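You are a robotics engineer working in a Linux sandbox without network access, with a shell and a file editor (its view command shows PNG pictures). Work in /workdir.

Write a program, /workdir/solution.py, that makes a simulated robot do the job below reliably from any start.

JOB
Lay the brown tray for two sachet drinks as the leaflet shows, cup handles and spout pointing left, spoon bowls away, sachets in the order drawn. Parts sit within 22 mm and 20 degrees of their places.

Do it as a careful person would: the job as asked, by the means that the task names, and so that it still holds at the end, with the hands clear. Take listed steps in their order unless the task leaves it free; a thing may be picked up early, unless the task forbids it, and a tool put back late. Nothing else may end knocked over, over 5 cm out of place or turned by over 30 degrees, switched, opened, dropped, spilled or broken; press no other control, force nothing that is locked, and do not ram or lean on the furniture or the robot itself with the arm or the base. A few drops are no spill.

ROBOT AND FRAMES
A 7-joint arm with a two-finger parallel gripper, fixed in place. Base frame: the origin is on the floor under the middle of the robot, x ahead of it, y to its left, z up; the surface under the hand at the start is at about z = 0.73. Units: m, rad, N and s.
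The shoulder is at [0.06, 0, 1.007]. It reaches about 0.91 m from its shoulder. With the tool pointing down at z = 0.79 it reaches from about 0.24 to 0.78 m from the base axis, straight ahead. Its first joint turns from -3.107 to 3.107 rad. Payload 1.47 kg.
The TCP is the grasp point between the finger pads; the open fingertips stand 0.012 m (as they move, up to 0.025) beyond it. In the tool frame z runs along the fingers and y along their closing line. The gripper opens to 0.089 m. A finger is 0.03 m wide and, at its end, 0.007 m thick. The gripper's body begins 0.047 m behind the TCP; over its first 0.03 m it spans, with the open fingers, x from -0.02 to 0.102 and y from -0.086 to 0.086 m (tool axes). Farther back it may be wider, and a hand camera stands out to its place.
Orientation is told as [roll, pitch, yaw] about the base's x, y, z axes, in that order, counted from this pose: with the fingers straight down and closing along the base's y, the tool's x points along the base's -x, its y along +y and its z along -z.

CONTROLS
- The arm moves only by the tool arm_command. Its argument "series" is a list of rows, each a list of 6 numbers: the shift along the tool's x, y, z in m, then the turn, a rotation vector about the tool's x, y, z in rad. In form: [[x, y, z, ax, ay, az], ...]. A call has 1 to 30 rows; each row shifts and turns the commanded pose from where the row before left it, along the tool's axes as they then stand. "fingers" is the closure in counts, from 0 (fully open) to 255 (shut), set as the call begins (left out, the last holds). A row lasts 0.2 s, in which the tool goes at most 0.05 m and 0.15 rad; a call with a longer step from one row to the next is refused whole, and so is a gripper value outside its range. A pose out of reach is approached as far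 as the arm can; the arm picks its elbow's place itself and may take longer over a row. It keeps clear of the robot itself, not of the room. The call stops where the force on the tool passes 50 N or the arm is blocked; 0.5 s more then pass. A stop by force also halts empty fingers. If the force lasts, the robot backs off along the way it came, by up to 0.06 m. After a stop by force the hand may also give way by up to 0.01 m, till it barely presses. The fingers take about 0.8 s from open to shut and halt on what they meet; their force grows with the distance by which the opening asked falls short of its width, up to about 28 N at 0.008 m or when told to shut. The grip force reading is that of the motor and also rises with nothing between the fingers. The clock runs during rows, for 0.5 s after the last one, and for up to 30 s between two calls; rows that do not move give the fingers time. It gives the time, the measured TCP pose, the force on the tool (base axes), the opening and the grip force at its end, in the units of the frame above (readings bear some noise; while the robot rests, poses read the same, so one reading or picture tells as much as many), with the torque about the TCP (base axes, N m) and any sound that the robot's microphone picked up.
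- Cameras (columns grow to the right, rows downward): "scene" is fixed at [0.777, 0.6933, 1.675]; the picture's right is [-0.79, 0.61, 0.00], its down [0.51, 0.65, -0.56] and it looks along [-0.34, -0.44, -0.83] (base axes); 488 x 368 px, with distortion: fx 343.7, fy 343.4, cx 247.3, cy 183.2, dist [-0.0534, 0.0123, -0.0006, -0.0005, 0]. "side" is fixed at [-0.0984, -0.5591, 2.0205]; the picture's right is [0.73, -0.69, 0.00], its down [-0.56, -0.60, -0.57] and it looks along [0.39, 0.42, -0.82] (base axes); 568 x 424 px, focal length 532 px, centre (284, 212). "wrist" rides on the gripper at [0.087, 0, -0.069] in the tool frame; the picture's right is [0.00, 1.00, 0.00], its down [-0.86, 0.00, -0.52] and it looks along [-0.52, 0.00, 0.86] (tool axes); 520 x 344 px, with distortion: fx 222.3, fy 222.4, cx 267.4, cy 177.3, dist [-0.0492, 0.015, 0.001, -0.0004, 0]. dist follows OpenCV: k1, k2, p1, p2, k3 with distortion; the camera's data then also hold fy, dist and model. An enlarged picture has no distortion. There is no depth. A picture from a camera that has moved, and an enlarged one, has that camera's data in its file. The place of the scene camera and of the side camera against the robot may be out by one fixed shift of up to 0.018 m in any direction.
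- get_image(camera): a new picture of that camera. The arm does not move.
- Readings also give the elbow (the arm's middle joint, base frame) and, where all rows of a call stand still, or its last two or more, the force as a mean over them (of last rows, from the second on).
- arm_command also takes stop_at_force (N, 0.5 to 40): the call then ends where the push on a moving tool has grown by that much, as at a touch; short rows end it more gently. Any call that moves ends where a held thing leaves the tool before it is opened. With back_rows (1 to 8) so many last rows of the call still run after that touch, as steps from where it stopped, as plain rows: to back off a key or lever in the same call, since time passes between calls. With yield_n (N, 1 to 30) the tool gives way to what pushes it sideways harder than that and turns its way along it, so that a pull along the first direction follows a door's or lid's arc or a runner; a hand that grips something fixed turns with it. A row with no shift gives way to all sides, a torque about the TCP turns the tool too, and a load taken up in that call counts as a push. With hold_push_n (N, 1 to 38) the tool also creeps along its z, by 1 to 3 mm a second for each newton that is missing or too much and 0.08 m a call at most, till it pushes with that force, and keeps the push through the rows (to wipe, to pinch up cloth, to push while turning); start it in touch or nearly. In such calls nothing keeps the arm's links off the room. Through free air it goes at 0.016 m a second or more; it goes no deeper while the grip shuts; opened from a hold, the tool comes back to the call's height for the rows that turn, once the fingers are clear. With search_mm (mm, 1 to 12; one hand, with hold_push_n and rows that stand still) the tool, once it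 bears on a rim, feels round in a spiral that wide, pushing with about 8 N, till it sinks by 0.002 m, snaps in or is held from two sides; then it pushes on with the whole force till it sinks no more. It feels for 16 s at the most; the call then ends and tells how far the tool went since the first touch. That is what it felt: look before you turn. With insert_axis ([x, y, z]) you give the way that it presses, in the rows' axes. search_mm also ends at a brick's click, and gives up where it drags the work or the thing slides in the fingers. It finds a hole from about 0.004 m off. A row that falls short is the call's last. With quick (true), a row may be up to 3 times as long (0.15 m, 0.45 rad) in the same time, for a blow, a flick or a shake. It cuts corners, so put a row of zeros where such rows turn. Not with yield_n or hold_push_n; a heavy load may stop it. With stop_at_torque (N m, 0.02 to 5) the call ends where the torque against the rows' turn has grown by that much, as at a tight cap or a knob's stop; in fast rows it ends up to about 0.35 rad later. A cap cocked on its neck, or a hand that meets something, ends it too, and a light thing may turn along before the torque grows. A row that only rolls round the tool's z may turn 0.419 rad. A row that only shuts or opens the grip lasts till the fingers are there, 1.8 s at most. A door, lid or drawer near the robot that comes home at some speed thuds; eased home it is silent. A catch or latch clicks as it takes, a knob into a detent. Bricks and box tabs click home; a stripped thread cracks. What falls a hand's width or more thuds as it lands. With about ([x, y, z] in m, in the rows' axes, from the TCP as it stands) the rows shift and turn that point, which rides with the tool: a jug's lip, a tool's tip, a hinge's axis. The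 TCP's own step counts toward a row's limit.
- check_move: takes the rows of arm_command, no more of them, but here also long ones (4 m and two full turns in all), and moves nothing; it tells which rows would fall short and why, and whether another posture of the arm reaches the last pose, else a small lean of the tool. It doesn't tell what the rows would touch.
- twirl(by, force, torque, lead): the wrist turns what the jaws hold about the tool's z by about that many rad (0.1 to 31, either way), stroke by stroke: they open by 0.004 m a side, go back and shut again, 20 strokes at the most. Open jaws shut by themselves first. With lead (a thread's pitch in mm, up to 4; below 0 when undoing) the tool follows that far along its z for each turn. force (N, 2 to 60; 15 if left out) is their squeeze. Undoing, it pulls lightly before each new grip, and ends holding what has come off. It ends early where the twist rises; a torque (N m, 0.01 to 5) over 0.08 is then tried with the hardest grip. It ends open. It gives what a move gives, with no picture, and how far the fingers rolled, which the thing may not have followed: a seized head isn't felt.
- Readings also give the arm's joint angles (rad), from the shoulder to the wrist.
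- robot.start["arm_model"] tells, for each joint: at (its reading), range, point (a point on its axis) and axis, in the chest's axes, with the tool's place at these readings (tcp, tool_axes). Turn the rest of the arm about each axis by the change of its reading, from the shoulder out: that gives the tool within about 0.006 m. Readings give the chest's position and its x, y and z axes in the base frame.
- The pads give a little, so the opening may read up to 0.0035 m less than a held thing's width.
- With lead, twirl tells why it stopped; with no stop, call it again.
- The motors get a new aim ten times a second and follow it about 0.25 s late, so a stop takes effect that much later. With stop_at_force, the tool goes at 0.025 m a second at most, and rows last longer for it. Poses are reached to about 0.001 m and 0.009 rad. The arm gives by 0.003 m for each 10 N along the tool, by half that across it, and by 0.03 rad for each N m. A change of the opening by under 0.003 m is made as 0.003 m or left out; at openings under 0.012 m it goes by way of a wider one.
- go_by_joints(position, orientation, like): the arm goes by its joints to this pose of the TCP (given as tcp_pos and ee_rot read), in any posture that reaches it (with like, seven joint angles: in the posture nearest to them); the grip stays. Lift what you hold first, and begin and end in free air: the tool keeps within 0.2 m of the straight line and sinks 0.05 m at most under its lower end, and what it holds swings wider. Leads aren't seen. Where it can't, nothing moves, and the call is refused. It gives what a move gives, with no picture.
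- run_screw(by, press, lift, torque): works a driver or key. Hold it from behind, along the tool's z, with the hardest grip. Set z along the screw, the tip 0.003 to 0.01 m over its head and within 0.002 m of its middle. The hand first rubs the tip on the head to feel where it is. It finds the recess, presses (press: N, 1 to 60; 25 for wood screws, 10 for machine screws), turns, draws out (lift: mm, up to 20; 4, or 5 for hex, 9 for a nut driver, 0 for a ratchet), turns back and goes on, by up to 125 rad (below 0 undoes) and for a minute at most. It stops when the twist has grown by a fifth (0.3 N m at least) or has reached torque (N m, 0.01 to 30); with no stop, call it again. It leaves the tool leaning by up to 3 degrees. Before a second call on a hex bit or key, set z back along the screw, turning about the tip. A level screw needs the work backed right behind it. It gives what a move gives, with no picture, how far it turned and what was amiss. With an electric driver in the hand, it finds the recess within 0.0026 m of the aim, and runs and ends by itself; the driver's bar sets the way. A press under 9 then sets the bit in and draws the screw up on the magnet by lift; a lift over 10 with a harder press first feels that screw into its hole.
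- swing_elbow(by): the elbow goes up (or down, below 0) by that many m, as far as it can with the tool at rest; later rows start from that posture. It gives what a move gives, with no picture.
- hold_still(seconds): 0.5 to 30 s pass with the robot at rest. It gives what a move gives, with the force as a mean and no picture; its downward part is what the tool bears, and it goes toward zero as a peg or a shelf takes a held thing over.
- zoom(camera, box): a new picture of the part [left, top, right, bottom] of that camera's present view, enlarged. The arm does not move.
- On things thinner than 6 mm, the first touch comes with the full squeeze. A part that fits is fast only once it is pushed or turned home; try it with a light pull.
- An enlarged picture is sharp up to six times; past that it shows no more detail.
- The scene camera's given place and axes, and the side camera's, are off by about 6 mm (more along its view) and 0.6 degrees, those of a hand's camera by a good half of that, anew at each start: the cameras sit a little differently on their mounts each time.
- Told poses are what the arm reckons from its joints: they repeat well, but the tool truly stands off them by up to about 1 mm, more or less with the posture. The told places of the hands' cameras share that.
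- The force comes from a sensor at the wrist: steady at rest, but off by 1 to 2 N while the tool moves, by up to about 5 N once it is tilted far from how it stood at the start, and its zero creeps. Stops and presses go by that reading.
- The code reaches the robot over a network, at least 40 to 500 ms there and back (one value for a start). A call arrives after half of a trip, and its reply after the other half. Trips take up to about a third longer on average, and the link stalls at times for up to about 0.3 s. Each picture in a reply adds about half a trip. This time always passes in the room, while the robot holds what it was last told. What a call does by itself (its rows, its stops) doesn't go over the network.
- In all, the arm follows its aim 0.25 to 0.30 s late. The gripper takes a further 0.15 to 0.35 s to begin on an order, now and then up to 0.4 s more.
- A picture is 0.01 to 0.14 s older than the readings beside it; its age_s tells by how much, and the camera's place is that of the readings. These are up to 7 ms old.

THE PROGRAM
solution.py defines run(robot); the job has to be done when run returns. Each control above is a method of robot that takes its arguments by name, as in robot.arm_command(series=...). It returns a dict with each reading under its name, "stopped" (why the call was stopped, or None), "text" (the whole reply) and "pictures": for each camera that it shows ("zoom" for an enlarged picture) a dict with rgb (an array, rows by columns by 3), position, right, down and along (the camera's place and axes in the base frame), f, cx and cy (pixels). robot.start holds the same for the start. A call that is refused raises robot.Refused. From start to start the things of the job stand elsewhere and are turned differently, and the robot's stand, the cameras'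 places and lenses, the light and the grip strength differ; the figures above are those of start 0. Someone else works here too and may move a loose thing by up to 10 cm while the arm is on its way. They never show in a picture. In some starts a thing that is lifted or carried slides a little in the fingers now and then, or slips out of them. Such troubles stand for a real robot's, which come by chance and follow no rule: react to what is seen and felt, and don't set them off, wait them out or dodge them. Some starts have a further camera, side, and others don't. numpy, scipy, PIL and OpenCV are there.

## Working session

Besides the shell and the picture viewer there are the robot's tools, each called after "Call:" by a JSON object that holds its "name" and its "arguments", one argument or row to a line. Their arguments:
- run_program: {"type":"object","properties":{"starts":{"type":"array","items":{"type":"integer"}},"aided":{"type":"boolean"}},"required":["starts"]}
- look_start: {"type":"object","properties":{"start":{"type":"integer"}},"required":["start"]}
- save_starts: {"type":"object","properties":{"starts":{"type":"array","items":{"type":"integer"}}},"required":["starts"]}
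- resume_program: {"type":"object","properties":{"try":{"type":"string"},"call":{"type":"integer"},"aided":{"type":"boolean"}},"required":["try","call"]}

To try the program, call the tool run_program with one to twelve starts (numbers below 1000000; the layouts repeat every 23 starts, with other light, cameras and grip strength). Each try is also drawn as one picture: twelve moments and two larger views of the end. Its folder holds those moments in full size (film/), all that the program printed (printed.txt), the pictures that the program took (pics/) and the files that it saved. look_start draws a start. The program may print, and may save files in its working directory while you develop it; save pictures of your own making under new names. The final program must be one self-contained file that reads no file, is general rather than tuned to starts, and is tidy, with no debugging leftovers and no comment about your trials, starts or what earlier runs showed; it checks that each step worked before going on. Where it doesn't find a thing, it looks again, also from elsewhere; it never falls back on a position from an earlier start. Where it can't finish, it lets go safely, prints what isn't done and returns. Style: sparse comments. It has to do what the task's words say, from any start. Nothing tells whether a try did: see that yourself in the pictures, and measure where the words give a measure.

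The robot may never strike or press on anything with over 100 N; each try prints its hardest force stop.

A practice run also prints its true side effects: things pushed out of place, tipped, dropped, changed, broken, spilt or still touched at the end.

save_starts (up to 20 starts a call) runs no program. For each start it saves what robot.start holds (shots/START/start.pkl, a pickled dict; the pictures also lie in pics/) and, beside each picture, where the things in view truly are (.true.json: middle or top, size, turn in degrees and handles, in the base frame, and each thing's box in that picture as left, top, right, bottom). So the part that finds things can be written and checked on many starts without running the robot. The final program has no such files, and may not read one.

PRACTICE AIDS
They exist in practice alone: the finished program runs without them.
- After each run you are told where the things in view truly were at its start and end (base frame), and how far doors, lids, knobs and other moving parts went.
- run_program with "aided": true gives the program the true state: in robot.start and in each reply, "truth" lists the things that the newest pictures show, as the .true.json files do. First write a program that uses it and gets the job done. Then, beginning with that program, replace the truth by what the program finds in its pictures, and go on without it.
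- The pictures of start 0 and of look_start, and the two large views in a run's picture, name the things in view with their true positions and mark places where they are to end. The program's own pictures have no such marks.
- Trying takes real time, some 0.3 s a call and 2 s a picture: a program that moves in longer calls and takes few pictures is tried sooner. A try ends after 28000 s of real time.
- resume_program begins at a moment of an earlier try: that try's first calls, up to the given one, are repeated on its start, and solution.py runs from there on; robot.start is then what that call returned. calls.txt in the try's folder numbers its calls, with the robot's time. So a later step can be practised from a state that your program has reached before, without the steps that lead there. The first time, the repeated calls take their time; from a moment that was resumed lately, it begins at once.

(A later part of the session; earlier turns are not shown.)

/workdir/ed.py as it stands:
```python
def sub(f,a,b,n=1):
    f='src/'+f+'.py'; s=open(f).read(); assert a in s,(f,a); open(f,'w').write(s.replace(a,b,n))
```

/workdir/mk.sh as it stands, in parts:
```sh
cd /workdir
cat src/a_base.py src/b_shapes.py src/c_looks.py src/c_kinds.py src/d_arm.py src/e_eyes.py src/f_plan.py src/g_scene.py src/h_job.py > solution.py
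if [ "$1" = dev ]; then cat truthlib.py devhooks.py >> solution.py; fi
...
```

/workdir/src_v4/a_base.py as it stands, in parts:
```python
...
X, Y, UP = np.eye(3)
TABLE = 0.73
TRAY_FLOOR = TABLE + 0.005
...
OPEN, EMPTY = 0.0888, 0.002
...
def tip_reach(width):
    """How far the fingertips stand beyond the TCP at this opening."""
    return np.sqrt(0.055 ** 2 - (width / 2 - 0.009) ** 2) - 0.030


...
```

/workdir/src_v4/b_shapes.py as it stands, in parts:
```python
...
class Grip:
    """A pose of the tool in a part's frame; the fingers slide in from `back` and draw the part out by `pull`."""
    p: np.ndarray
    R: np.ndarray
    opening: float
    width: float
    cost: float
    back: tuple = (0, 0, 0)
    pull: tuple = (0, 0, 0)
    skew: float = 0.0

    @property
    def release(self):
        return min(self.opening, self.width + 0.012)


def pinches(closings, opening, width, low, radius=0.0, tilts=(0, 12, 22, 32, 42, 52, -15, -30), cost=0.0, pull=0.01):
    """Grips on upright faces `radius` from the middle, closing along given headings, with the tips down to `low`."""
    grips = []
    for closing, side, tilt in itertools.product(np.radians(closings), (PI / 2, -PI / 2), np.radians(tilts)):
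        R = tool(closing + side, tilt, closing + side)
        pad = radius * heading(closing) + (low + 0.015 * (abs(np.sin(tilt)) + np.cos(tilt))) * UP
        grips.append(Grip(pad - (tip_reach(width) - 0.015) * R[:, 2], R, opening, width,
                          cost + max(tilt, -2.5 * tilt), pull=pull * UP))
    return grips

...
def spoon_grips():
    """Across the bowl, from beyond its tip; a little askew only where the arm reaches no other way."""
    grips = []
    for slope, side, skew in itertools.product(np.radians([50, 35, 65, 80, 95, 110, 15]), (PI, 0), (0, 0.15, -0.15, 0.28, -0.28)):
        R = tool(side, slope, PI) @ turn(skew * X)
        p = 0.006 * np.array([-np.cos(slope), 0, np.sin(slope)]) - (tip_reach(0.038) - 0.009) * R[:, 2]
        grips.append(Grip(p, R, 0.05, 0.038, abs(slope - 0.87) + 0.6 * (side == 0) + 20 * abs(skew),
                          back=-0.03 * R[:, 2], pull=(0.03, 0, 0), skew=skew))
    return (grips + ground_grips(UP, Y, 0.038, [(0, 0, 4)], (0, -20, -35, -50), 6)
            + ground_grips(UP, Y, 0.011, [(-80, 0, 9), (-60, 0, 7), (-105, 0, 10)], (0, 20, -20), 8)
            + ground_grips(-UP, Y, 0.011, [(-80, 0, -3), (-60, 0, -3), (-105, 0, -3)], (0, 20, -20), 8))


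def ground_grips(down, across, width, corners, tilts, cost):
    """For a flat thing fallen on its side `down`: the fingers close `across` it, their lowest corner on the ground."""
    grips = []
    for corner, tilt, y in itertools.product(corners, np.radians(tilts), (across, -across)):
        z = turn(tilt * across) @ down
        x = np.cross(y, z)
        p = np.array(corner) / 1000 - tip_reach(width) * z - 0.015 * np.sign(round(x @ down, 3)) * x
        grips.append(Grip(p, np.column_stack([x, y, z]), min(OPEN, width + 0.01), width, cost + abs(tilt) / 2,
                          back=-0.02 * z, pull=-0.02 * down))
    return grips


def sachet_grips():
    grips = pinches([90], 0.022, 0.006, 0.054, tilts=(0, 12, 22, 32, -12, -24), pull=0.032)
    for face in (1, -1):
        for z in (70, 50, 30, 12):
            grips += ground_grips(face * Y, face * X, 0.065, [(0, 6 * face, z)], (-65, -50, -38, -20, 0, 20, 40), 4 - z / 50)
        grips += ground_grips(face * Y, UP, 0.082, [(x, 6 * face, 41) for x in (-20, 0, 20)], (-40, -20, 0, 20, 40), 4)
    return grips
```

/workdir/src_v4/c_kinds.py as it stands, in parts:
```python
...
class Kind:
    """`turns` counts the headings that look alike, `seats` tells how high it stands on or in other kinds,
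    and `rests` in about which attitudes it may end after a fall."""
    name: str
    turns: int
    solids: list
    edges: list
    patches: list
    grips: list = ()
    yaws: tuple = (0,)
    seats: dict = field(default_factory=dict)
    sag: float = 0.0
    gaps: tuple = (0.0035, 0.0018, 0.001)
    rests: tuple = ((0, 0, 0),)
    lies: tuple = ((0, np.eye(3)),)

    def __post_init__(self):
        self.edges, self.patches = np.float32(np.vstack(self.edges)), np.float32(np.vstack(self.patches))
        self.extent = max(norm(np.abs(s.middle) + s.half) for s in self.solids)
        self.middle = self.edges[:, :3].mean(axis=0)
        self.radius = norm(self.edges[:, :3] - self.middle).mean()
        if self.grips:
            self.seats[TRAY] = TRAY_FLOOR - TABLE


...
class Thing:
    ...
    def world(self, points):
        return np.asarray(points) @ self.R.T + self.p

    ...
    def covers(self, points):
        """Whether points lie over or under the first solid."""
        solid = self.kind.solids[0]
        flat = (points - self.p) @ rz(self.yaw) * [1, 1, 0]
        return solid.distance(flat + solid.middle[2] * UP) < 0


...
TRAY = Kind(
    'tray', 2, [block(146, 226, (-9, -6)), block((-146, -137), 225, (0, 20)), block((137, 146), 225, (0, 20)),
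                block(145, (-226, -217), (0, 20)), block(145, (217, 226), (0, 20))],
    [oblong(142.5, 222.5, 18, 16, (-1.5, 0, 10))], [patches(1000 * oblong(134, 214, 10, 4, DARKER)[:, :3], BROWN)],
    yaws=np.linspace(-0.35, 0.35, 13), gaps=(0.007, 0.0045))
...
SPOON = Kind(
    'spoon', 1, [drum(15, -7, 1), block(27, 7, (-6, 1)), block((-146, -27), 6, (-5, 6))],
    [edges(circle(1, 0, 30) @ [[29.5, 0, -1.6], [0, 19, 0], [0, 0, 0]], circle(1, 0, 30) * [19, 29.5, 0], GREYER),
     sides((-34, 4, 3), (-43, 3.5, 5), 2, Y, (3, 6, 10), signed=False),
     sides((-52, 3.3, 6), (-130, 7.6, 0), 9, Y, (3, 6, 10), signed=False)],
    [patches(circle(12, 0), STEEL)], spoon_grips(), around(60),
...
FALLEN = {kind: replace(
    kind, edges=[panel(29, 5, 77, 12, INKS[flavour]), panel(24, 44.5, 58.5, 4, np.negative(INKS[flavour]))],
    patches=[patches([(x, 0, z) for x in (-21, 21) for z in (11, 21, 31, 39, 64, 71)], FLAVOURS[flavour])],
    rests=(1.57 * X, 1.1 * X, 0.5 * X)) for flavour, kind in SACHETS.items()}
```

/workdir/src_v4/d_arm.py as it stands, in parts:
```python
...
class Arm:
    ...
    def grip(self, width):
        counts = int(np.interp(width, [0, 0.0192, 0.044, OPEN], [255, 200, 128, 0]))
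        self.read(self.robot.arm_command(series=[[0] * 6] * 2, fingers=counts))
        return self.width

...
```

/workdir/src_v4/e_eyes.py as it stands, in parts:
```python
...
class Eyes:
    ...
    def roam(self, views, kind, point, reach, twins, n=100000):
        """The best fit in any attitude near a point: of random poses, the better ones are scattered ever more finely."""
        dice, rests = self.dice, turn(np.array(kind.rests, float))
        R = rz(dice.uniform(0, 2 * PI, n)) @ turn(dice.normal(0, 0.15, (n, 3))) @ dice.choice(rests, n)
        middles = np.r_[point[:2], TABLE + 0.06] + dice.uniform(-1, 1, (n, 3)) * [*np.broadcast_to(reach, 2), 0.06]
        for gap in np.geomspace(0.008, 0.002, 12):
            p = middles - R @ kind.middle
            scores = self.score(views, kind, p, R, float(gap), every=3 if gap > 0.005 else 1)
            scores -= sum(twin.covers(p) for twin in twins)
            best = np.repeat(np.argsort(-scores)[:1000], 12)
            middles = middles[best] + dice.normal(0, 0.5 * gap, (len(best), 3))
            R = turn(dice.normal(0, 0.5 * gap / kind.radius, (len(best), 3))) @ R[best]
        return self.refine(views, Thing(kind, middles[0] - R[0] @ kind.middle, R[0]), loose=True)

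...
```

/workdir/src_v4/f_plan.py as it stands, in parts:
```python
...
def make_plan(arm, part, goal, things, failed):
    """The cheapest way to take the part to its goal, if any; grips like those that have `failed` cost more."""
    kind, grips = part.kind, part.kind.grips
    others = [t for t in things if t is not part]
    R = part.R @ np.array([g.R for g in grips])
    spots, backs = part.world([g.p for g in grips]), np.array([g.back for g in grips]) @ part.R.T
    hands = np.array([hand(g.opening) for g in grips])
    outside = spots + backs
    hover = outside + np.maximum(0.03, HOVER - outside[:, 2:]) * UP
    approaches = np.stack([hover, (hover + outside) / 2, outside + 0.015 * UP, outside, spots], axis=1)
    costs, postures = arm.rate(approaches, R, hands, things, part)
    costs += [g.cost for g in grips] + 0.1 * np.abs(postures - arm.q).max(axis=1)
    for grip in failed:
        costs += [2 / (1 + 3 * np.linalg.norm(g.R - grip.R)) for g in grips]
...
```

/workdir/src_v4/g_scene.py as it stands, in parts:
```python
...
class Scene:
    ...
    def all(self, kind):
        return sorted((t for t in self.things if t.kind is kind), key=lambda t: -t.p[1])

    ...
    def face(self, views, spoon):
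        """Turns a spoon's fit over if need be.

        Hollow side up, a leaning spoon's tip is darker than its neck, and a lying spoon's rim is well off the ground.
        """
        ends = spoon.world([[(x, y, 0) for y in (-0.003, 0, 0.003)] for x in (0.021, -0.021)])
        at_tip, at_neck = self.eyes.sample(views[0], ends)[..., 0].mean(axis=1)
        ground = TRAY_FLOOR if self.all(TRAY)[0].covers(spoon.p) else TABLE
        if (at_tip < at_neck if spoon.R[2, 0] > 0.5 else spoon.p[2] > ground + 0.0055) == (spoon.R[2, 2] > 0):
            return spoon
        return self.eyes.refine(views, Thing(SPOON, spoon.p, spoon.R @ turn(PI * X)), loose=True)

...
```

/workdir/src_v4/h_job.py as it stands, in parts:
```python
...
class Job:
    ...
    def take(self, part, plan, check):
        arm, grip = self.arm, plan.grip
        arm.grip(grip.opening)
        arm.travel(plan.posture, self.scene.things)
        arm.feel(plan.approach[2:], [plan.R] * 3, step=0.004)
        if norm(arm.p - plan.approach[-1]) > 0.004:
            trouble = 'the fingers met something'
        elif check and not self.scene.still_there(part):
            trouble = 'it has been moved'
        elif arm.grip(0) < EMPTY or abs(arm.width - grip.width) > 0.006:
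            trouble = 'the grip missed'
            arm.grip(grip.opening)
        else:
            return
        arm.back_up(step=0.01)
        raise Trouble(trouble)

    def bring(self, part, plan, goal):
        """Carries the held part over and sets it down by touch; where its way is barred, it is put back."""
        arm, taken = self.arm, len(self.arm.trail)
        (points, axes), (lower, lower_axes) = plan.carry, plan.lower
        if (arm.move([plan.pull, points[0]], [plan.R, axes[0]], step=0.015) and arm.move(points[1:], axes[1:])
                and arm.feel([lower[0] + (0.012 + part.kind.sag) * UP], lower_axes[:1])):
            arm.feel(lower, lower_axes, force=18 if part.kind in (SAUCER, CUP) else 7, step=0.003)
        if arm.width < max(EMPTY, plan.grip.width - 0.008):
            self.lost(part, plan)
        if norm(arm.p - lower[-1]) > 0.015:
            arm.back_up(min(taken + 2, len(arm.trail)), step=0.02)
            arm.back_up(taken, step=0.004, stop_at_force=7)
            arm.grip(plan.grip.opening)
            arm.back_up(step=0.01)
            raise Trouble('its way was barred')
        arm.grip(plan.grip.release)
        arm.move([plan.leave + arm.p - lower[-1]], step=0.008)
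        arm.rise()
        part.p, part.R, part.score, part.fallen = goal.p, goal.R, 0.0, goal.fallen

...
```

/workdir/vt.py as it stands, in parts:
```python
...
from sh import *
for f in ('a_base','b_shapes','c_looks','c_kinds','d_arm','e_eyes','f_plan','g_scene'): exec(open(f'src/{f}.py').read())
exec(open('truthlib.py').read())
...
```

View /workdir/runs/027_start500/film.png

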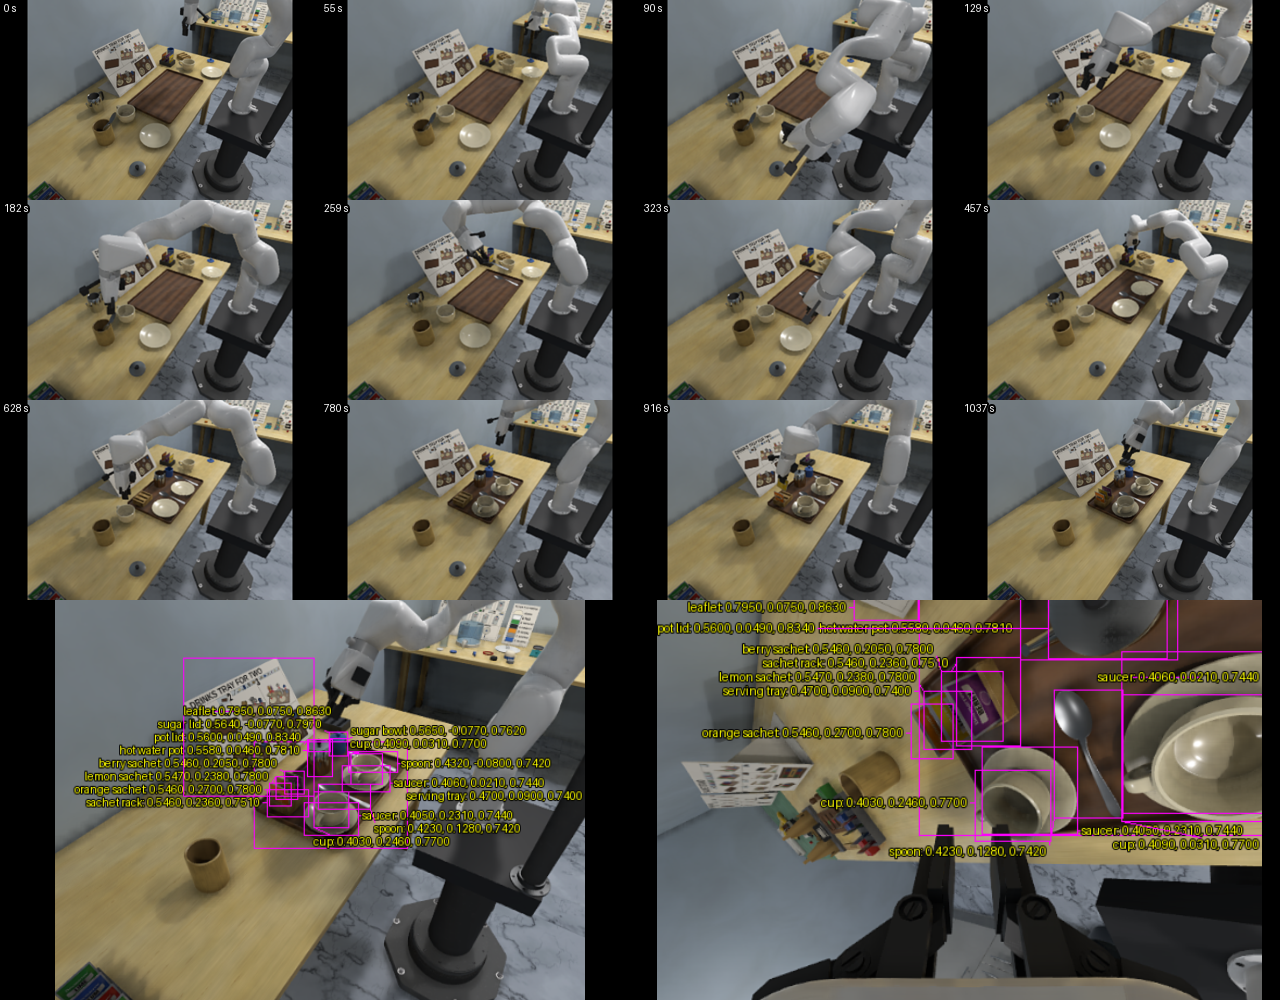

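```bash
cd /workdir; cp solution.py good_v4.py; cat exp_sachet.py | tail -40; cp exp_sachet.py solution.py; sed -n 490,500p runs/026_start420/calls.txt | cut -c1-200; grep -n "#49[0-9]" runs/026_start420/log.txt | cut -c1-200
```

```text
import numpy as np, cv2
from scipy.spatial.transform import Rotation
def run(robot):
    r = robot.start; R = Rotation.from_euler('xyz', r['ee_rot']).as_matrix() @ np.diag([-1., 1, -1]); ims = []
    def z():
        ims.append(robot.zoom(camera='wrist', box=[180, 170, 360, 290])['pictures']['zoom']['rgb'])
    print(r['width'], r['wrist_force'], r['gripper_force']); z()
    r = robot.arm_command(series=[[*(np.array([0, 0, 0.015]) @ R), 0, 0, 0]] * 4); print(r['width'], r['wrist_force'], r['gripper_force']); z()
    r = robot.hold_still(seconds=10); print(r['width']); z()
    cv2.imwrite('held.png', np.hstack(ims)[..., ::-1])
490 867.4 s go_by_joints
491 867.5 s zoom
492 877.2 s arm_command
493 881.5 s go_by_joints
494 887.4 s arm_command
495 889.7 s arm_command
496 892.3 s arm_command
497 895.5 s arm_command
498 898.3 s go_by_joints
499 898.5 s zoom
500 900.8 s go_by_joints
145: 867 #491   fit[168] orange sachet 0.66 at [459.1 -72.3 750.2] moved [-1.  -1.8 -2.6] yaw -164 tilt 87  cpu 5.5
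146: 867 #491    no plan [506.8 271.4 739. ] cpu 0.4
147: 867 #491    plan[16] tilt 38 open 75 cost 2.9 skew 0.0 h 0.89 cpu 0.3
148: 867 #491    plan[17] tilt 5 open 89 cost 4.2 skew 0.0 h 0.85 cpu 0.6
149: 890 #495    shut 58.0
150: 896 #497 orange sachet: the grip missed
151: 896 #497 LAY orange sachet
```

Call:
{"name": "resume_program", "arguments": {
  "try": "026_start420",
  "call": 495
}}

```text
start 420: the program ran to its end; ended at 903 s after 5 calls; force stops 0; side effects: dt orange is still touched; picture: runs/028_start420/film.png
truly, at the start (base frame, m): serving tray middle [0.42, 0.09, 0.74], turned -90.0 degrees; saucer middle [0.311, 0.425, 0.739], turned -95.0 degrees; cup middle [0.479, 0.395, 0.76], turned -25.0 degrees; spoon middle [0.489, 0.516, 0.809], turned -157.0 degrees; saucer middle [0.304, -0.235, 0.739], turned -99.0 degrees; cup middle [0.479, -0.214, 0.76], turned 25.0 degrees; spoon middle [0.492, 0.537, 0.809], turned 140.0 degrees; sachet rack middle [0.456, -0.369, 0.746], turned 14.0 degrees; orange sachet middle [0.646, -0.225, 0.775], turned -90.0 degrees; lemon sachet middle [0.582, -0.225, 0.775], turned -90.0 degrees; berry sachet middle [0.614, -0.225, 0.775], turned -90.0 degrees; hot water pot middle [0.696, 0.487, 0.776], turned -141.0 degrees; pot lid middle [0.309, 0.569, 0.744], turned -130.0 degrees; sugar bowl middle [0.688, -0.329, 0.757], turned 142.0 degrees; sugar lid middle [0.293, -0.415, 0.743], turned 128.0 degrees; spoon pot middle [0.505, 0.526, 0.78], turned -92.0 degrees
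truly, at the end (base frame, m): serving tray middle [0.42, 0.09, 0.74], turned -90.0 degrees; saucer middle [0.357, 0.233, 0.744], turned 101.0 degrees; cup middle [0.357, 0.244, 0.77], turned 91.0 degrees; spoon middle [0.376, -0.08, 0.742], turned 0.0 degrees; saucer middle [0.359, 0.023, 0.744], turned -56.0 degrees; cup middle [0.362, 0.033, 0.77], turned 87.0 degrees; spoon middle [0.377, 0.129, 0.742], turned 0.0 degrees; sachet rack middle [0.507, 0.238, 0.751], turned -180.0 degrees; orange sachet middle [0.45, -0.033, 0.804], turned -165.0 degrees; lemon sachet middle [0.582, -0.225, 0.775], turned -90.0 degrees; berry sachet middle [0.614, -0.225, 0.775], turned -90.0 degrees; hot water pot middle [0.51, 0.047, 0.781], turned -92.0 degrees; pot lid middle [0.511, 0.05, 0.834], turned 167.0 degrees; sugar bowl middle [0.515, -0.076, 0.762], turned 158.0 degrees; sugar lid middle [0.515, -0.075, 0.797], turned 174.0 degrees; leaflet middle [0.707, 0.124, 0.863], turned -84.0 degrees
truly, parts that move: light switch rocker turns from -7 (shut) to 7 (open) degrees: 7 at the start, 7 to 7 on the way, 7 at the end
0.058 [1.6, 0.7, 4.1] 23.0
0.0576 [0.8, 0.1, -0.4] 22.6
0.0576
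```

View /workdir/runs/028_start420/held.png

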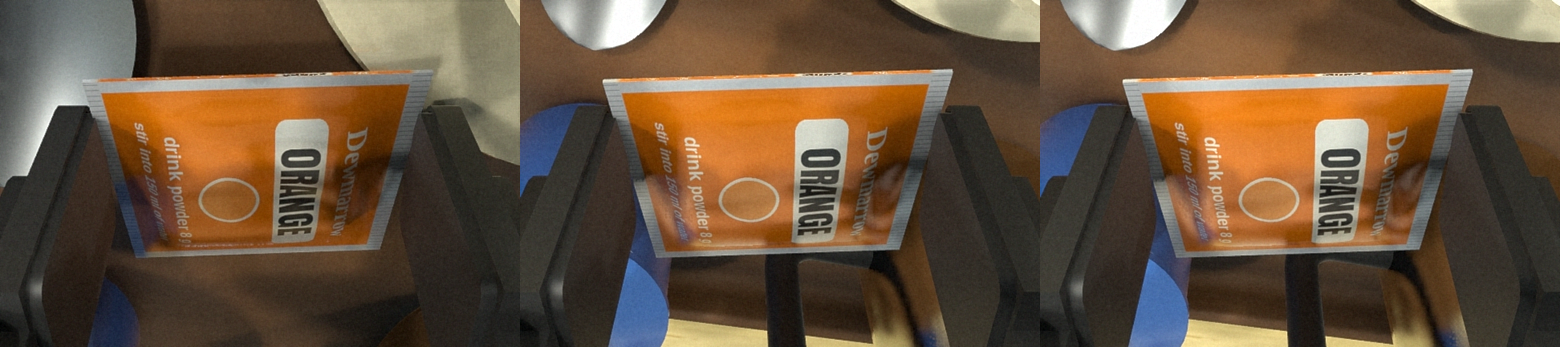

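```bash
cd /workdir; cp good_v4.py solution.py; cat runs/028_start420/printed.txt
```

```text
0.058 [1.6, 0.7, 4.1] 23.0
0.0576 [0.8, 0.1, -0.4] 22.6
0.0576
```

```bash
cd /workdir; for s in 420 421 422 423 424 425; do echo == $s; grep -E "DROP|plan\[|shut|spoon:|stopped|   stop|   end" runs/026_start$s/log.txt | awk '/DROP.*spoon/{p=1} /saucer/{p=0} p' | cut -c1-150 | head -40; done
```

```text
== 420
 209 #133 DROP[61] right spoon 4 at [364. 478. 743.] tilt 3
 228 #145    plan[1] tilt 10 open 21 cost 8.2 skew 0.0 h 0.85 cpu 0.4
 242 #149       stopped stopped in row 15: the force on the tool changed by as much as was asked; the commanded po w 21.1
 244 #150    shut 12.7
 272 #162    end right spoon [-0.6  2.1 -0.4] yaw 0 tilt 3 True
 287 #174    plan[2] tilt 45 open 50 cost 0.5 skew 0 h 0.99 cpu 3.1
 301 #178    shut 38.4
 311 #185 DROP[76] left spoon 4 at [342. 487. 744.] tilt 5
 334 #197    plan[3] tilt 19 open 21 cost 8.2 skew 0.0 h 0.83 cpu 0.1
 346 #201    shut 11.2
 366 #212    end left spoon [ 0.2  2.4 -0.1] yaw 1 tilt 8 True
 376 #220    plan[4] tilt 50 open 16 cost 0.0 skew 0.0 h 0.84 cpu 0.4
 391 #226    shut 7.2
== 421
 202 #133 DROP[61] right spoon 8 at [380. 257. 748.] tilt 11
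 222 #145    plan[1] tilt 27 open 21 cost 8.2 skew 0.0 h 0.84 cpu 0.1
 234 #149    shut 11.3
 254 #160    end right spoon [ 1.6  0.4 -0.9] yaw 1 tilt 4 True
 268 #172    plan[2] tilt 75 open 50 cost 0.0 skew 0 h 0.98 cpu 0.4
 282 #178    shut 37.8
 294 #185 DROP[76] left spoon 18 at [394. 112. 742.] tilt 6
 313 #197    plan[3] tilt 47 open 50 cost 0.0 skew 0 h 0.83 cpu 0.1
 326 #201       stopped stopped in row 15: the force on the tool changed by as much as was asked; the commanded po w 49.9
 330 #202 left spoon: the fingers met something
 339 #210    plan[4] tilt 32 open 50 cost 0.9 skew 0 h 0.83 cpu 0.1
 351 #214    shut 37.8
 372 #225    end left spoon [-2.   1.4 -0.6] yaw 1 tilt 8 True
 379 #233    plan[5] tilt 50 open 16 cost 0.0 skew 0.0 h 0.84 cpu 0.5
 407 #251    plan[6] tilt 50 open 16 cost 0.0 skew 0.0 h 0.88 cpu 0.7
 421 #257    shut 8.6
== 422
 194 #134 DROP[61] right spoon 4 at [468. 363. 737.] tilt 7
 213 #146    plan[1] tilt 47 open 50 cost 0.0 skew 0 h 0.84 cpu 0.4
 228 #150       stopped stopped in row 16: the force on the tool changed by as much as was asked; the commanded po w 51.1
 231 #151 right spoon: the fingers met something
 242 #159    plan[2] tilt 32 open 50 cost 3.9 skew 0.15 h 0.85 cpu 0.3
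 255 #163       stopped stopped in row 15: the force on the tool changed by as much as was asked; the commanded po w 50.9
 258 #164 right spoon: the fingers met something
 268 #172    plan[3] tilt 32 open 50 cost 3.3 skew -0.15 h 0.85 cpu 0.3
 280 #176       stopped stopped in row 15: the force on the tool changed by as much as was asked; the commanded po w 51.1
 282 #177    shut 37.7
 299 #182       stopped stopped in row 6: the force on the tool changed by as much as was asked; the commanded pos w 37.7
 307 #189    end right spoon [-1.4 -0.6 -1.3] yaw 4 tilt 3 True
 320 #201    plan[4] tilt 75 open 50 cost 0.0 skew 0 h 0.98 cpu 0.4
 332 #207    shut 37.9
 343 #214 DROP[84] left spoon 13 at [574. 195. 752.] tilt 180
 364 #226 left spoon: no way to move it
 374 #234 left spoon: no way to move it
 385 #242 left spoon: no way to move it
 396 #250    plan[50] tilt 50 open 16 cost 0.0 skew 0.0 h 0.84 cpu 0.6
 410 #256    shut 8.4
== 423
 238 #134 DROP[61] right spoon 17 at [433. -85. 742.] tilt 7
 260 #146    plan[1] tilt 32 open 50 cost 0.9 skew 0 h 0.83 cpu 0.2
 272 #149       stopped stopped in row 30: the force on the tool changed by as much as was asked; the commanded po w 51.2
 274 #150    shut 38.0
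 279 #152       stopped stopped in row 10: the held thing left the tool; the commanded pose is now the measured on w 0.0
 282 #154 right spoon: it slipped out of the fingers
 292 #162    plan[5] tilt 17 open 48 cost 6.2 skew 0.0 h 0.99 cpu 0.5
 305 #165       stopped stopped in row 28: the force on the tool changed by as much as was asked; the commanded po w 47.2
 308 #166 right spoon: the fingers met something
 318 #174    plan[9] tilt 56 open 48 cost 6.4 skew 0.0 h 1.00 cpu 0.6
 333 #178       stopped stopped in row 16: the force on the tool changed by as much as was asked; the commanded po w 47.2
 337 #179 right spoon: the fingers met something
 352 #191    plan[10] tilt 45 open 50 cost 0.5 skew 0 h 0.99 cpu 2.7
 366 #195    shut 38.4
 377 #202 DROP[82] left spoon 11 at [451. 262. 746.] tilt 4
 400 #214    plan[11] tilt 50 open 50 cost 0.0 skew 0 h 0.83 cpu 0.2
 414 #218       stopped stopped in row 16: the force on the tool changed by as much as was asked; the commanded po w 50.4
 417 #219 left spoon: the fingers met something
 427 #227    plan[12] tilt 35 open 50 cost 0.9 skew 0 h 0.83 cpu 0.2
 438 #230       stopped stopped in row 30: the force on the tool changed by as much as was asked; the commanded po w 50.4
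 440 #231    shut 38.0
 463 #242    end left spoon [-0.2  0.6 -0.9] yaw 1 tilt 4 True
 473 #250    plan[13] tilt 50 open 16 cost 0.0 skew 0.0 h 0.84 cpu 0.6
 489 #256    shut 7.6
== 424
 212 #136 DROP[61] right spoon 17 at [ 405. -102.  742.] tilt 7
 234 #148    plan[1] tilt 47 open 50 cost 0.0 skew 0 h 0.83 cpu 0.2
 246 #152       stopped stopped in row 15: the force on the tool changed by as much as was asked; the commanded po w 50.4
 249 #153    shut 38.1
 268 #164    end right spoon [-3.2  1.4 -0.8] yaw 0 tilt 3 True
 283 #176    plan[2] tilt 76 open 50 cost 0.0 skew 0 h 0.98 cpu 0.6
 298 #182    shut 38.5
 311 #189 DROP[76] left spoon 4 at [443. 523. 737.] tilt 6
 337 #205    plan[3] tilt 31 open 50 cost 0.3 skew 0 h 0.88 cpu 0.7
 349 #209       stopped stopped in row 15: the force on the tool changed by as much as was asked; the commanded po w 50.4
 352 #210 left spoon: the fingers met something
 361 #218    plan[4] tilt 27 open 50 cost 0.9 skew 0 h 0.89 cpu 0.5
 375 #222    shut 38.5
 404 #234    end left spoon [-1.7  2.1  0.5] yaw -1 tilt 4 True
 412 #242    plan[5] tilt 50 open 16 cost 0.0 skew 0.0 h 0.88 cpu 0.8
 428 #248    shut 7.3
== 425
 212 #134 DROP[61] right spoon 18 at [ 410. -154.  742.] tilt 176
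 234 #146    plan[2] tilt 56 open 48 cost 6.4 skew 0.0 h 1.00 cpu 0.5
 249 #150    shut 0.0
 256 #152 right spoon: the grip missed
 265 #160    plan[4] tilt 56 open 48 cost 6.4 skew 0.0 h 1.00 cpu 0.5
 280 #165    shut 31.9
 286 #167 right spoon: the grip missed
 296 #175    plan[6] tilt 56 open 48 cost 6.4 skew 0.0 h 1.00 cpu 0.6
 310 #179       stopped stopped in row 16: the force on the tool changed by as much as was asked; the commanded po w 48.3
 312 #180    shut 0.0
 318 #182 right spoon: the grip missed
 331 #194    plan[7] tilt 31 open 50 cost 0.8 skew 0 h 0.99 cpu 2.5
 344 #198    shut 38.0
 360 #206 DROP[82] left spoon 12 at [439. 280. 739.] tilt 140
 632 #296    plan[8] tilt 31 open 21 cost 8.2 skew 0.0 h 0.81 cpu 0.2
 650 #299       stopped stopped in row 30: the force on the tool changed by as much as was asked; the commanded po w 20.9
 654 #300 left spoon: the fingers met something
 675 #312 left spoon: no way to move it
 882 #376 left spoon: no way to move it
 902 #384    plan[39] tilt 50 open 16 cost 0.0 skew 0.0 h 0.86 cpu 0.5
 916 #390    shut 8.4
```

```bash
cd /workdir; cat rv.py | head -30; OMP_NUM_THREADS=1 python3 dry.py 0 1 2 3 4 5 6 7 8 9 10 11 > o1.txt & OMP_NUM_THREADS=1 python3 dry.py 12 13 14 15 16 17 18 19 20 21 22 > o2.txt; wait; cat o1.txt o2.txt
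```

```text
exec(open('vt.py').read())
import warnings; warnings.simplefilter('ignore')
KINDS={k.name:k for k in (TRAY,LEAFLET,BEAKER,HOLDER,SPOON,SAUCER,CUP,POT,POT_LID,BOWL,BOWL_LID,RACK,*SACHETS.values())}
def run_(name):
    f=sorted(glob.glob(f'runs/{name}/shots.pkl'))[-1]; D=pickle.load(open(f,'rb'))
    return D
def pic(x):
    p=dict(x['pic']); p['rgb']=cv2.imdecode(p.pop('jpg'),1)[...,::-1].copy(); return p
def state(D,i):
    f=D['shots'][i]['fit']; sc=Scene.__new__(Scene); sc.eyes=Eyes(); sc.eyes.mount,sc.eyes.table=f['mount'],f['table']
    sc.things=[Thing(KINDS[n],p,R) for n,p,R in f['things']]; th=sc.things[f['me']]
    vs=[View(pic(x)) for x in D['shots'][i-1:i+1]]
    tr=[t for x in D['shots'][i-1:i+1] for t in truths(x) if t.kind is th.kind]; tr=min(tr,key=lambda t:norm(t.p-f['fit'][0])) if tr else None
    return sc,vs,th,Thing(th.kind,*f['guess']),Thing(th.kind,*f['fit']),tr
def draw(D,i,th=None,both=True):
    sc,vs,_,g,f,tr=state(D,i); out=[]; th=th or f
    for x,v in zip(D['shots'][i-1:i+1],vs):
        im=pic(x)['rgb']; im=np.uint8(255*(im/max(1,np.percentile(im,99.5))).clip(0,1)**0.8)
        for u in sc.eyes.project(v,th.world(th.kind.edges[:,:3])):
            if np.abs(u).max()<2000: cv2.circle(im,(int(round(u[0])),int(round(u[1]))),1,(0,255,0),-1)
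        out.append(im)
    return out
def show(items,cols=2,w=520,name='pics/m1.png'):
    ims=[]
    for n,i in items: ims+=draw(run_(n),i)
    sheet(ims,cols,name,w)
def fits(D,kind): return [i for i,x in enumerate(D['shots']) if 'fit' in x and kind in x['fit']['kind']]
0 4s rspo:c0.0,g6,h26 lspo:c0.0,g14,h25 lsau:c0.0,g14,h11 rsau:c0.0,g14,h11 ssug:c0.2,g17,h10 ppot:c0.2,g40,h13 rrac:c0.0,g4,h8
1 7s rspo:c0.3,g6,h26 lspo:c0.0,g14,h25 lsau:c0.0,g14,h11 rsau:c0.0,g14,h11 ssug:c0.2,g19,h12 ppot:c0.2,g40,h13 rrac:c0.0,g4,h10
2 6s rspo:c0.3,g6,h26 lspo:c0.5,g14,h26 lsau:c0.0,g14,h11 rsau:c0.0,g14,h11 ssug:c0.0,g14,h12 ppot:c0.2,g40,h13 rrac:c0.0,g4,h12
3 4s rspo:c0.0,g6,h26 lspo:c1.0,g14,h26 lsau:c0.0,g14,h11 rsau:c0.0,g14,h13 ssug:c0.0,g14,h10 ppot:c0.4,g40,h15 rrac:c0.6,g5,h15
4 4s rspo:c0.0,g6,h26 lspo:c0.0,g14,h25 lsau:c0.0,g14,h11 rsau:c0.0,g14,h15 ssug:c0.4,g22,h12 ppot:c0.0,g40,h13 rrac:c0.2,g5,h12
5 4s rspo:c0.3,g6,h26 lspo:c0.0,g14,h25 lsau:c0.0,g14,h11 rsau:c0.0,g14,h11 ssug:c0.6,g22,h16 ppot:c0.0,g40,h13 rrac:c0.0,g4,h8
6 4s rspo:c0.0,g6,h26 lspo:c1.0,g14,h27 lsau:c0.0,g14,h11 rsau:c0.0,g14,h11 ssug:c0.0,g14,h10 ppot:c0.4,g40,h15 rrac:c0.0,g4,h12
7 3s rspo:c0.0,g6,h26 lspo:c0.0,g14,h25 lsau:c0.0,g14,h11 rsau:c0.0,g14,h11 ssug:c0.0,g14,h10 ppot:c0.0,g40,h13 rrac:c0.0,g4,h12
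8 3s rspo:c0.0,g6,h26 lspo:c0.0,g14,h25 lsau:c0.0,g14,h11 rsau:c0.0,g14,h11 ssug:c0.6,g22,h16 ppot:c0.4,g40,h13 rrac:c0.0,g4,h8
9 6s rspo:c0.0,g6,h26 lspo:c0.5,g14,h26 lsau:c0.0,g14,h11 rsau:c0.0,g14,h11 ssug:c0.0,g14,h10 ppot:c0.0,g40,h13 rrac:c0.0,g4,h12
10 4s rspo:c0.0,g8,h26 lspo:c0.0,g14,h25 lsau:c0.0,g14,h11 rsau:c0.0,g14,h13 ssug:c0.2,g19,h10 ppot:c0.0,g40,h13 rrac:c0.0,g4,h12
11 6s rspo:c0.0,g6,h26 lspo:c0.8,g14,h26 lsau:c0.0,g14,h11 rsau:c0.0,g14,h15 ssug:c0.4,g17,h10 ppot:c0.2,g40,h15 rrac:c0.0,g4,h10
12 5s rspo:c0.0,g6,h26 lspo:c0.0,g14,h25 lsau:c0.0,g14,h11 rsau:c0.0,g14,h11 ssug:c0.2,g17,h10 ppot:c0.4,g40,h17 rrac:c0.0,g4,h8
13 5s rspo:c0.0,g6,h26 lspo:c4.0,g14,h27 lsau:c0.0,g14,h11 rsau:c0.0,g14,h13 ssug:c0.2,g17,h10 ppot:c0.2,g40,h13 rrac:c0.0,g4,h8
14 5s rspo:c0.0,g8,h26 lspo:c0.5,g12,h26 lsau:c0.0,g14,h11 rsau:c0.0,g14,h11 ssug:c0.2,g19,h10 ppot:c0.2,g40,h13 rrac:c3.1,g34,h16
15 3s rspo:c0.0,g6,h26 lspo:c0.0,g14,h25 lsau:c0.0,g14,h11 rsau:c0.0,g14,h11 ssug:c0.0,g14,h10 ppot:c0.2,g40,h13 rrac:c3.2,g36,h16
16 4s rspo:c0.0,g6,h26 lspo:c0.5,g14,h26 lsau:c0.0,g14,h11 rsau:c0.0,g14,h11 ssug:c0.4,g22,h12 ppot:c0.2,g40,h13 rrac:c0.0,g4,h10
17 2s rspo:c0.3,g6,h27 lspo:c0.0,g14,h25 lsau:c0.0,g14,h11 rsau:c0.0,g14,h11 ssug:c0.2,g17,h10 ppot:c0.4,g40,h13 rrac:c0.0,g4,h8
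18 2s rspo:c0.3,g6,h26 lspo:c3.0,g15,h25 lsau:c0.0,g14,h11 rsau:c0.0,g14,h11 ssug:c0.0,g15,h10 ppot:c0.6,g40,h16 rrac:c0.0,g4,h8
19 3s rspo:c0.0,g6,h26 lspo:c0.0,g14,h25 lsau:c0.0,g14,h13 rsau:c0.0,g14,h11 ssug:c1.0,g31,h13 ppot:c0.0,g40,h13 rrac:c0.2,g5,h12
20 5s rspo:c0.3,g6,h26 lspo:c1.0,g14,h27 lsau:c0.0,g14,h11 rsau:c0.0,g14,h15 ssug:c0.2,g17,h12 ppot:c0.2,g40,h13 rrac:c0.0,g4,h12
21 4s rspo:c0.3,g6,h26 lspo:c0.0,g14,h25 lsau:c0.0,g14,h11 rsau:c0.0,g14,h15 ssug:c0.0,g15,h10 ppot:c0.4,g40,h15 rrac:c0.2,g5,h8
22 4s rspo:c0.0,g6,h26 lspo:c0.0,g14,h25 lsau:c0.0,g14,h11 rsau:c0.0,g14,h13 ssug:c0.0,g15,h10 ppot:c0.0,g40,h13 rrac:c0.0,g4,h12
```

```bash
cd /workdir; cat > /tmp/e1.py <<'EOF'
from ed import sub
# grips: how much less the opening may read
sub('b_shapes', '''    """A pose of the tool in a part's frame; the fingers slide in from `back` and draw the part out by `pull`."""''',
 '''    """A pose of the tool in a part's frame; the fingers slide in from `back` and draw the part out by `pull`.

    Where only the very tips bear, they splay, and the opening reads up to `give` less than the part's width.
    """''')
sub('b_shapes', '''    skew: float = 0.0

    @property
    def release(self):
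        return min(self.opening, self.width + 0.012)
''', '''    skew: float = 0.0
    give: float = 0.007

    @property
    def release(self):
        return min(self.opening, self.width + 0.012)

    def holds(self, width):
        return max(EMPTY, self.width - self.give) < width < self.width + 0.006

    def above(self, level, part):
        """The same grip, a little higher if the fingertips would dig into the ground."""
        x, y, z = part.R[2] @ self.R
        lowest = part.world(self.p)[2] + tip_reach(self.width) * z - 0.015 * abs(x) - (self.width / 2 + 0.007) * abs(y)
        return replace(self, p=self.p + np.clip(level - lowest, 0, 0.008) * part.R[2])
''')
sub('b_shapes', '''back=-0.02 * z, pull=-0.02 * down))''', '''back=-0.02 * z, pull=-0.02 * down, give=0.004 + 0.3 * width))''')
sub('b_shapes', '''    return (grips + ground_grips(UP, Y, 0.038, [(0, 0, 4)], (0, -20, -35, -50), 6)
            + ground_grips(UP, Y, 0.011, [(-80, 0, 9), (-60, 0, 7), (-105, 0, 10)], (0, 20, -20), 8)
            + ground_grips(-UP, Y, 0.011, [(-80, 0, -3), (-60, 0, -3), (-105, 0, -3)], (0, 20, -20), 8))''',
'''    return (grips + ground_grips(-UP, Y, 0.011, [(x, 0, -4) for x in (-80, -60, -105)], (0, 20, -20), 8)
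            + ground_grips(UP, Y, 0.011, [(x, 0, 11) for x in (-65, -80)], (0, 20, -20, -35, -50), 8))''')
sub('b_shapes', "for z in (70, 50, 30, 12):", "for z in (64, 48, 30, 14):")
sub('b_shapes', "[(0, 6 * face, z)]", "[(0, 7 * face, z)]")
sub('b_shapes', "[(x, 6 * face, 41) for", "[(x, 7 * face, 41) for")
sub('c_kinds', '''    """`turns` counts the headings that look alike, `seats` tells how high it stands on or in other kinds,
    and `rests` in about which attitudes it may end after a fall."""''', '''    """`turns` counts the headings that look alike, `seats` tells how high it stands on or in other kinds,
    `rests` in about which attitudes it may end after a fall, and `lies` how high and how it lies on flat ground."""''')
open('src/c_kinds.py','a').write('''

def ground(point, things):
    return TRAY_FLOOR if any(t.kind is TRAY and t.covers(point) for t in things) else TABLE
''')
sub('f_plan', '''    kind, grips = part.kind, part.kind.grips
''', '''    kind, grips = part.kind, part.kind.grips
    if kind is SPOON or kind in FALLEN:
        grips = [grip.above(ground(part.p, things), part) for grip in grips]
''')
sub('g_scene', '''        ground = TRAY_FLOOR if self.all(TRAY)[0].covers(spoon.p) else TABLE
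        if (at_tip < at_neck if spoon.R[2, 0] > 0.5 else spoon.p[2] > ground + 0.0055) == (spoon.R[2, 2] > 0):''',
'''        hollow_up = at_tip < at_neck if spoon.R[2, 0] > 0.5 else spoon.p[2] > ground(spoon.p, self.things) + 0.0055
        if hollow_up == (spoon.R[2, 2] > 0):''')
sub('h_job', "elif arm.grip(0) < EMPTY or abs(arm.width - grip.width) > 0.006:", "elif not grip.holds(arm.grip(0)):")
sub('h_job', "if arm.width < max(EMPTY, plan.grip.width - 0.008):", "if not plan.grip.holds(arm.width):")
sub('e_eyes', "            scores -= sum(twin.covers(p) for twin in twins)\n", "            scores -= sum(twin.covers(p) for twin in twins) + (p[:, 2] < TABLE - 0.01)\n")
EOF
python3 /tmp/e1.py; cat tcase.py; cat tdiag.py; cat vt.py | head -20
```

```text
exec(open('rv.py').read())
CASES=pickle.load(open('data/cases.pkl','rb'))
def case(k):
    c=CASES[k]; f=c['f']; sc=Scene.__new__(Scene); sc.eyes=Eyes(); sc.eyes.mount,sc.eyes.table=f['mount'],f['table']
    sc.things=[Thing(KINDS[n],p,R) for n,p,R in f['things']]; th=sc.things[f['me']]; th.p=np.r_[c['guess'][:2],TABLE]; th.fallen=True
    return c,sc,th,[View(pic(x)) for x in c['shots']]
def centre(f):
    n=f.kind.name
    return f.world([0,0,0.041]) if 'sachet' in n else f.world([-0.057,0,0]) if n=='spoon' else f.world([-0.004,0,0.046]) if n=='pot' else f.world([0.0135,0,0.03]) if n=='cup' else f.world([0,0,f.kind.solids[0].middle[2]])
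def report(k,c,f,t0):
    t=c['truth'] or {}; print(k,f.kind.name,'%.2f'%f.score,'err',np.round((centre(f)-t.get('centre',np.zeros(3)))*1e3),'tilt %.0f'%np.degrees(np.arccos(min(1,f.R[2,2]))),'true',t.get('tilt'),'yaw %.0f'%np.degrees(f.yaw),t.get('yaw'),'cpu %.1f'%(time.time()-t0),flush=True)
def paint(c,sc,vs,f):
    out=[]
    for x,v in zip(c['shots'],vs):
        im=pic(x)['rgb']; im=np.uint8(255*(im/max(1,np.percentile(im,99.5))).clip(0,1)**0.8)
        for u in sc.eyes.project(v,f.world(f.kind.edges[:,:3])):
            if np.abs(u).max()<2000: cv2.circle(im,(int(round(u[0])),int(round(u[1]))),1,(0,255,0),-1)
        out.append(im)
    return out
if __name__=='__main__':
    ims=[]
    for k in map(int,sys.argv[1:]):
        c,sc,th,vs=case(k); t0=time.time()
        f=sc.eyes.roam(vs,FALLEN.get(th.kind,th.kind),th.p+([0.03,-0.02,0] if 'sachet' in th.kind.name else 0),0.12,sc.twins(th)); report(k,c,f,t0); ims+=paint(c,sc,vs,f)
    sheet(ims,4,'pics/m1.png',400)
exec(open('tplan.py').read().split("if __name__=='__main__':\n  for k")[0])
def diag(arm,part,goal,things,n=4):
    orig=Arm.rate
    def rate(self,paths,R,balls,things,held=None):
        c,q=orig(self,paths,R,balls,things,held)
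        q2,ok=self.model.inverse(paths[:,-1],R); q1,ok1=self.model.inverse(paths[:,0],R)
        gaps={t.kind.name:np.min([self.room(q2,balls,[t],held)]+[clearance(posed(balls,paths[:,k],R),[t],held) for k in range(paths.shape[1])],0) for i,t in enumerate(things)}
        print('  rate n',len(c),'reach',ok.sum(),(ok&ok1).sum(),'finite',np.isfinite(c).sum())
        floor=np.min([clearance(posed(balls,paths[:,k],R),[],held) for k in range(paths.shape[1])],0)
        worst=np.min(list(gaps.values()),0); idx=[i for i in np.argsort(-worst) if ok[i]][:n]
        for i in idx: print('     ',i,'z',R[i][:,2],ok1[i],'floor %.0f'%(floor[i]*1e3),{k:round(v[i]*1e3) for k,v in gaps.items() if v[i]<min(0.005,floor[i]-1e-6)})
        return c,q
    Arm.rate=rate
    try: print('plan',bool(make_plan(arm,part,goal,things,[])))
    finally: Arm.rate=orig
if __name__=='__main__':
  for k in map(int,sys.argv[1:]):
    job,step=setup(k); th=step.part; print(k,th.kind.name,th.p)
    diag(job.arm,th,list(job.stopovers(th))[int(os.environ.get("G",-1))],job.scene.things)
import sys,os,time,glob
from sh import *
for f in ('a_base','b_shapes','c_looks','c_kinds','d_arm','e_eyes','f_plan','g_scene'): exec(open(f'src/{f}.py').read())
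exec(open('truthlib.py').read())
np.set_printoptions(precision=2,suppress=True,linewidth=190)
ALL=[100,101,103,104,106,108,109,110,113]
def truths(x): return [t for t in (from_truth(t) for t in x['truth'] if 'centre' in t) if t and abs(t.p[1])<0.75]
def tablecol(e,d):
    g=np.array([[x,y,TABLE] for x in np.arange(0.3,0.8,0.01) for y in np.arange(-0.5,0.5,0.01) if abs(y)>0.25])
    e.table=np.zeros(3,np.float32)
    e.table=np.nanmedian(np.vstack([e.sample(View(x['pic']),g[None])[0] for x in d[:5]]),axis=0)
CAL=pickle.load(open('data/cal.pkl','rb'))
def eyes(s):
    e=Eyes(); e.mount,e.table=CAL[s]; return e
def ontray(t,ts):
    tr=[x for x in ts if x.kind is TRAY]
    return bool(tr) and (np.abs(tr[0].local(t.p))[:2]<[0.145,0.225]).all()
def rect(e,x,P):
    v=View(x['pic']); p,R=e.camera(v); q=(P-p)@R; uv=(q[...,:2]/q[...,2:]*v.f+v.centre).astype(np.float32)
    return cv2.remap(x['pic']['rgb'],uv,None,cv2.INTER_CUBIC)
```

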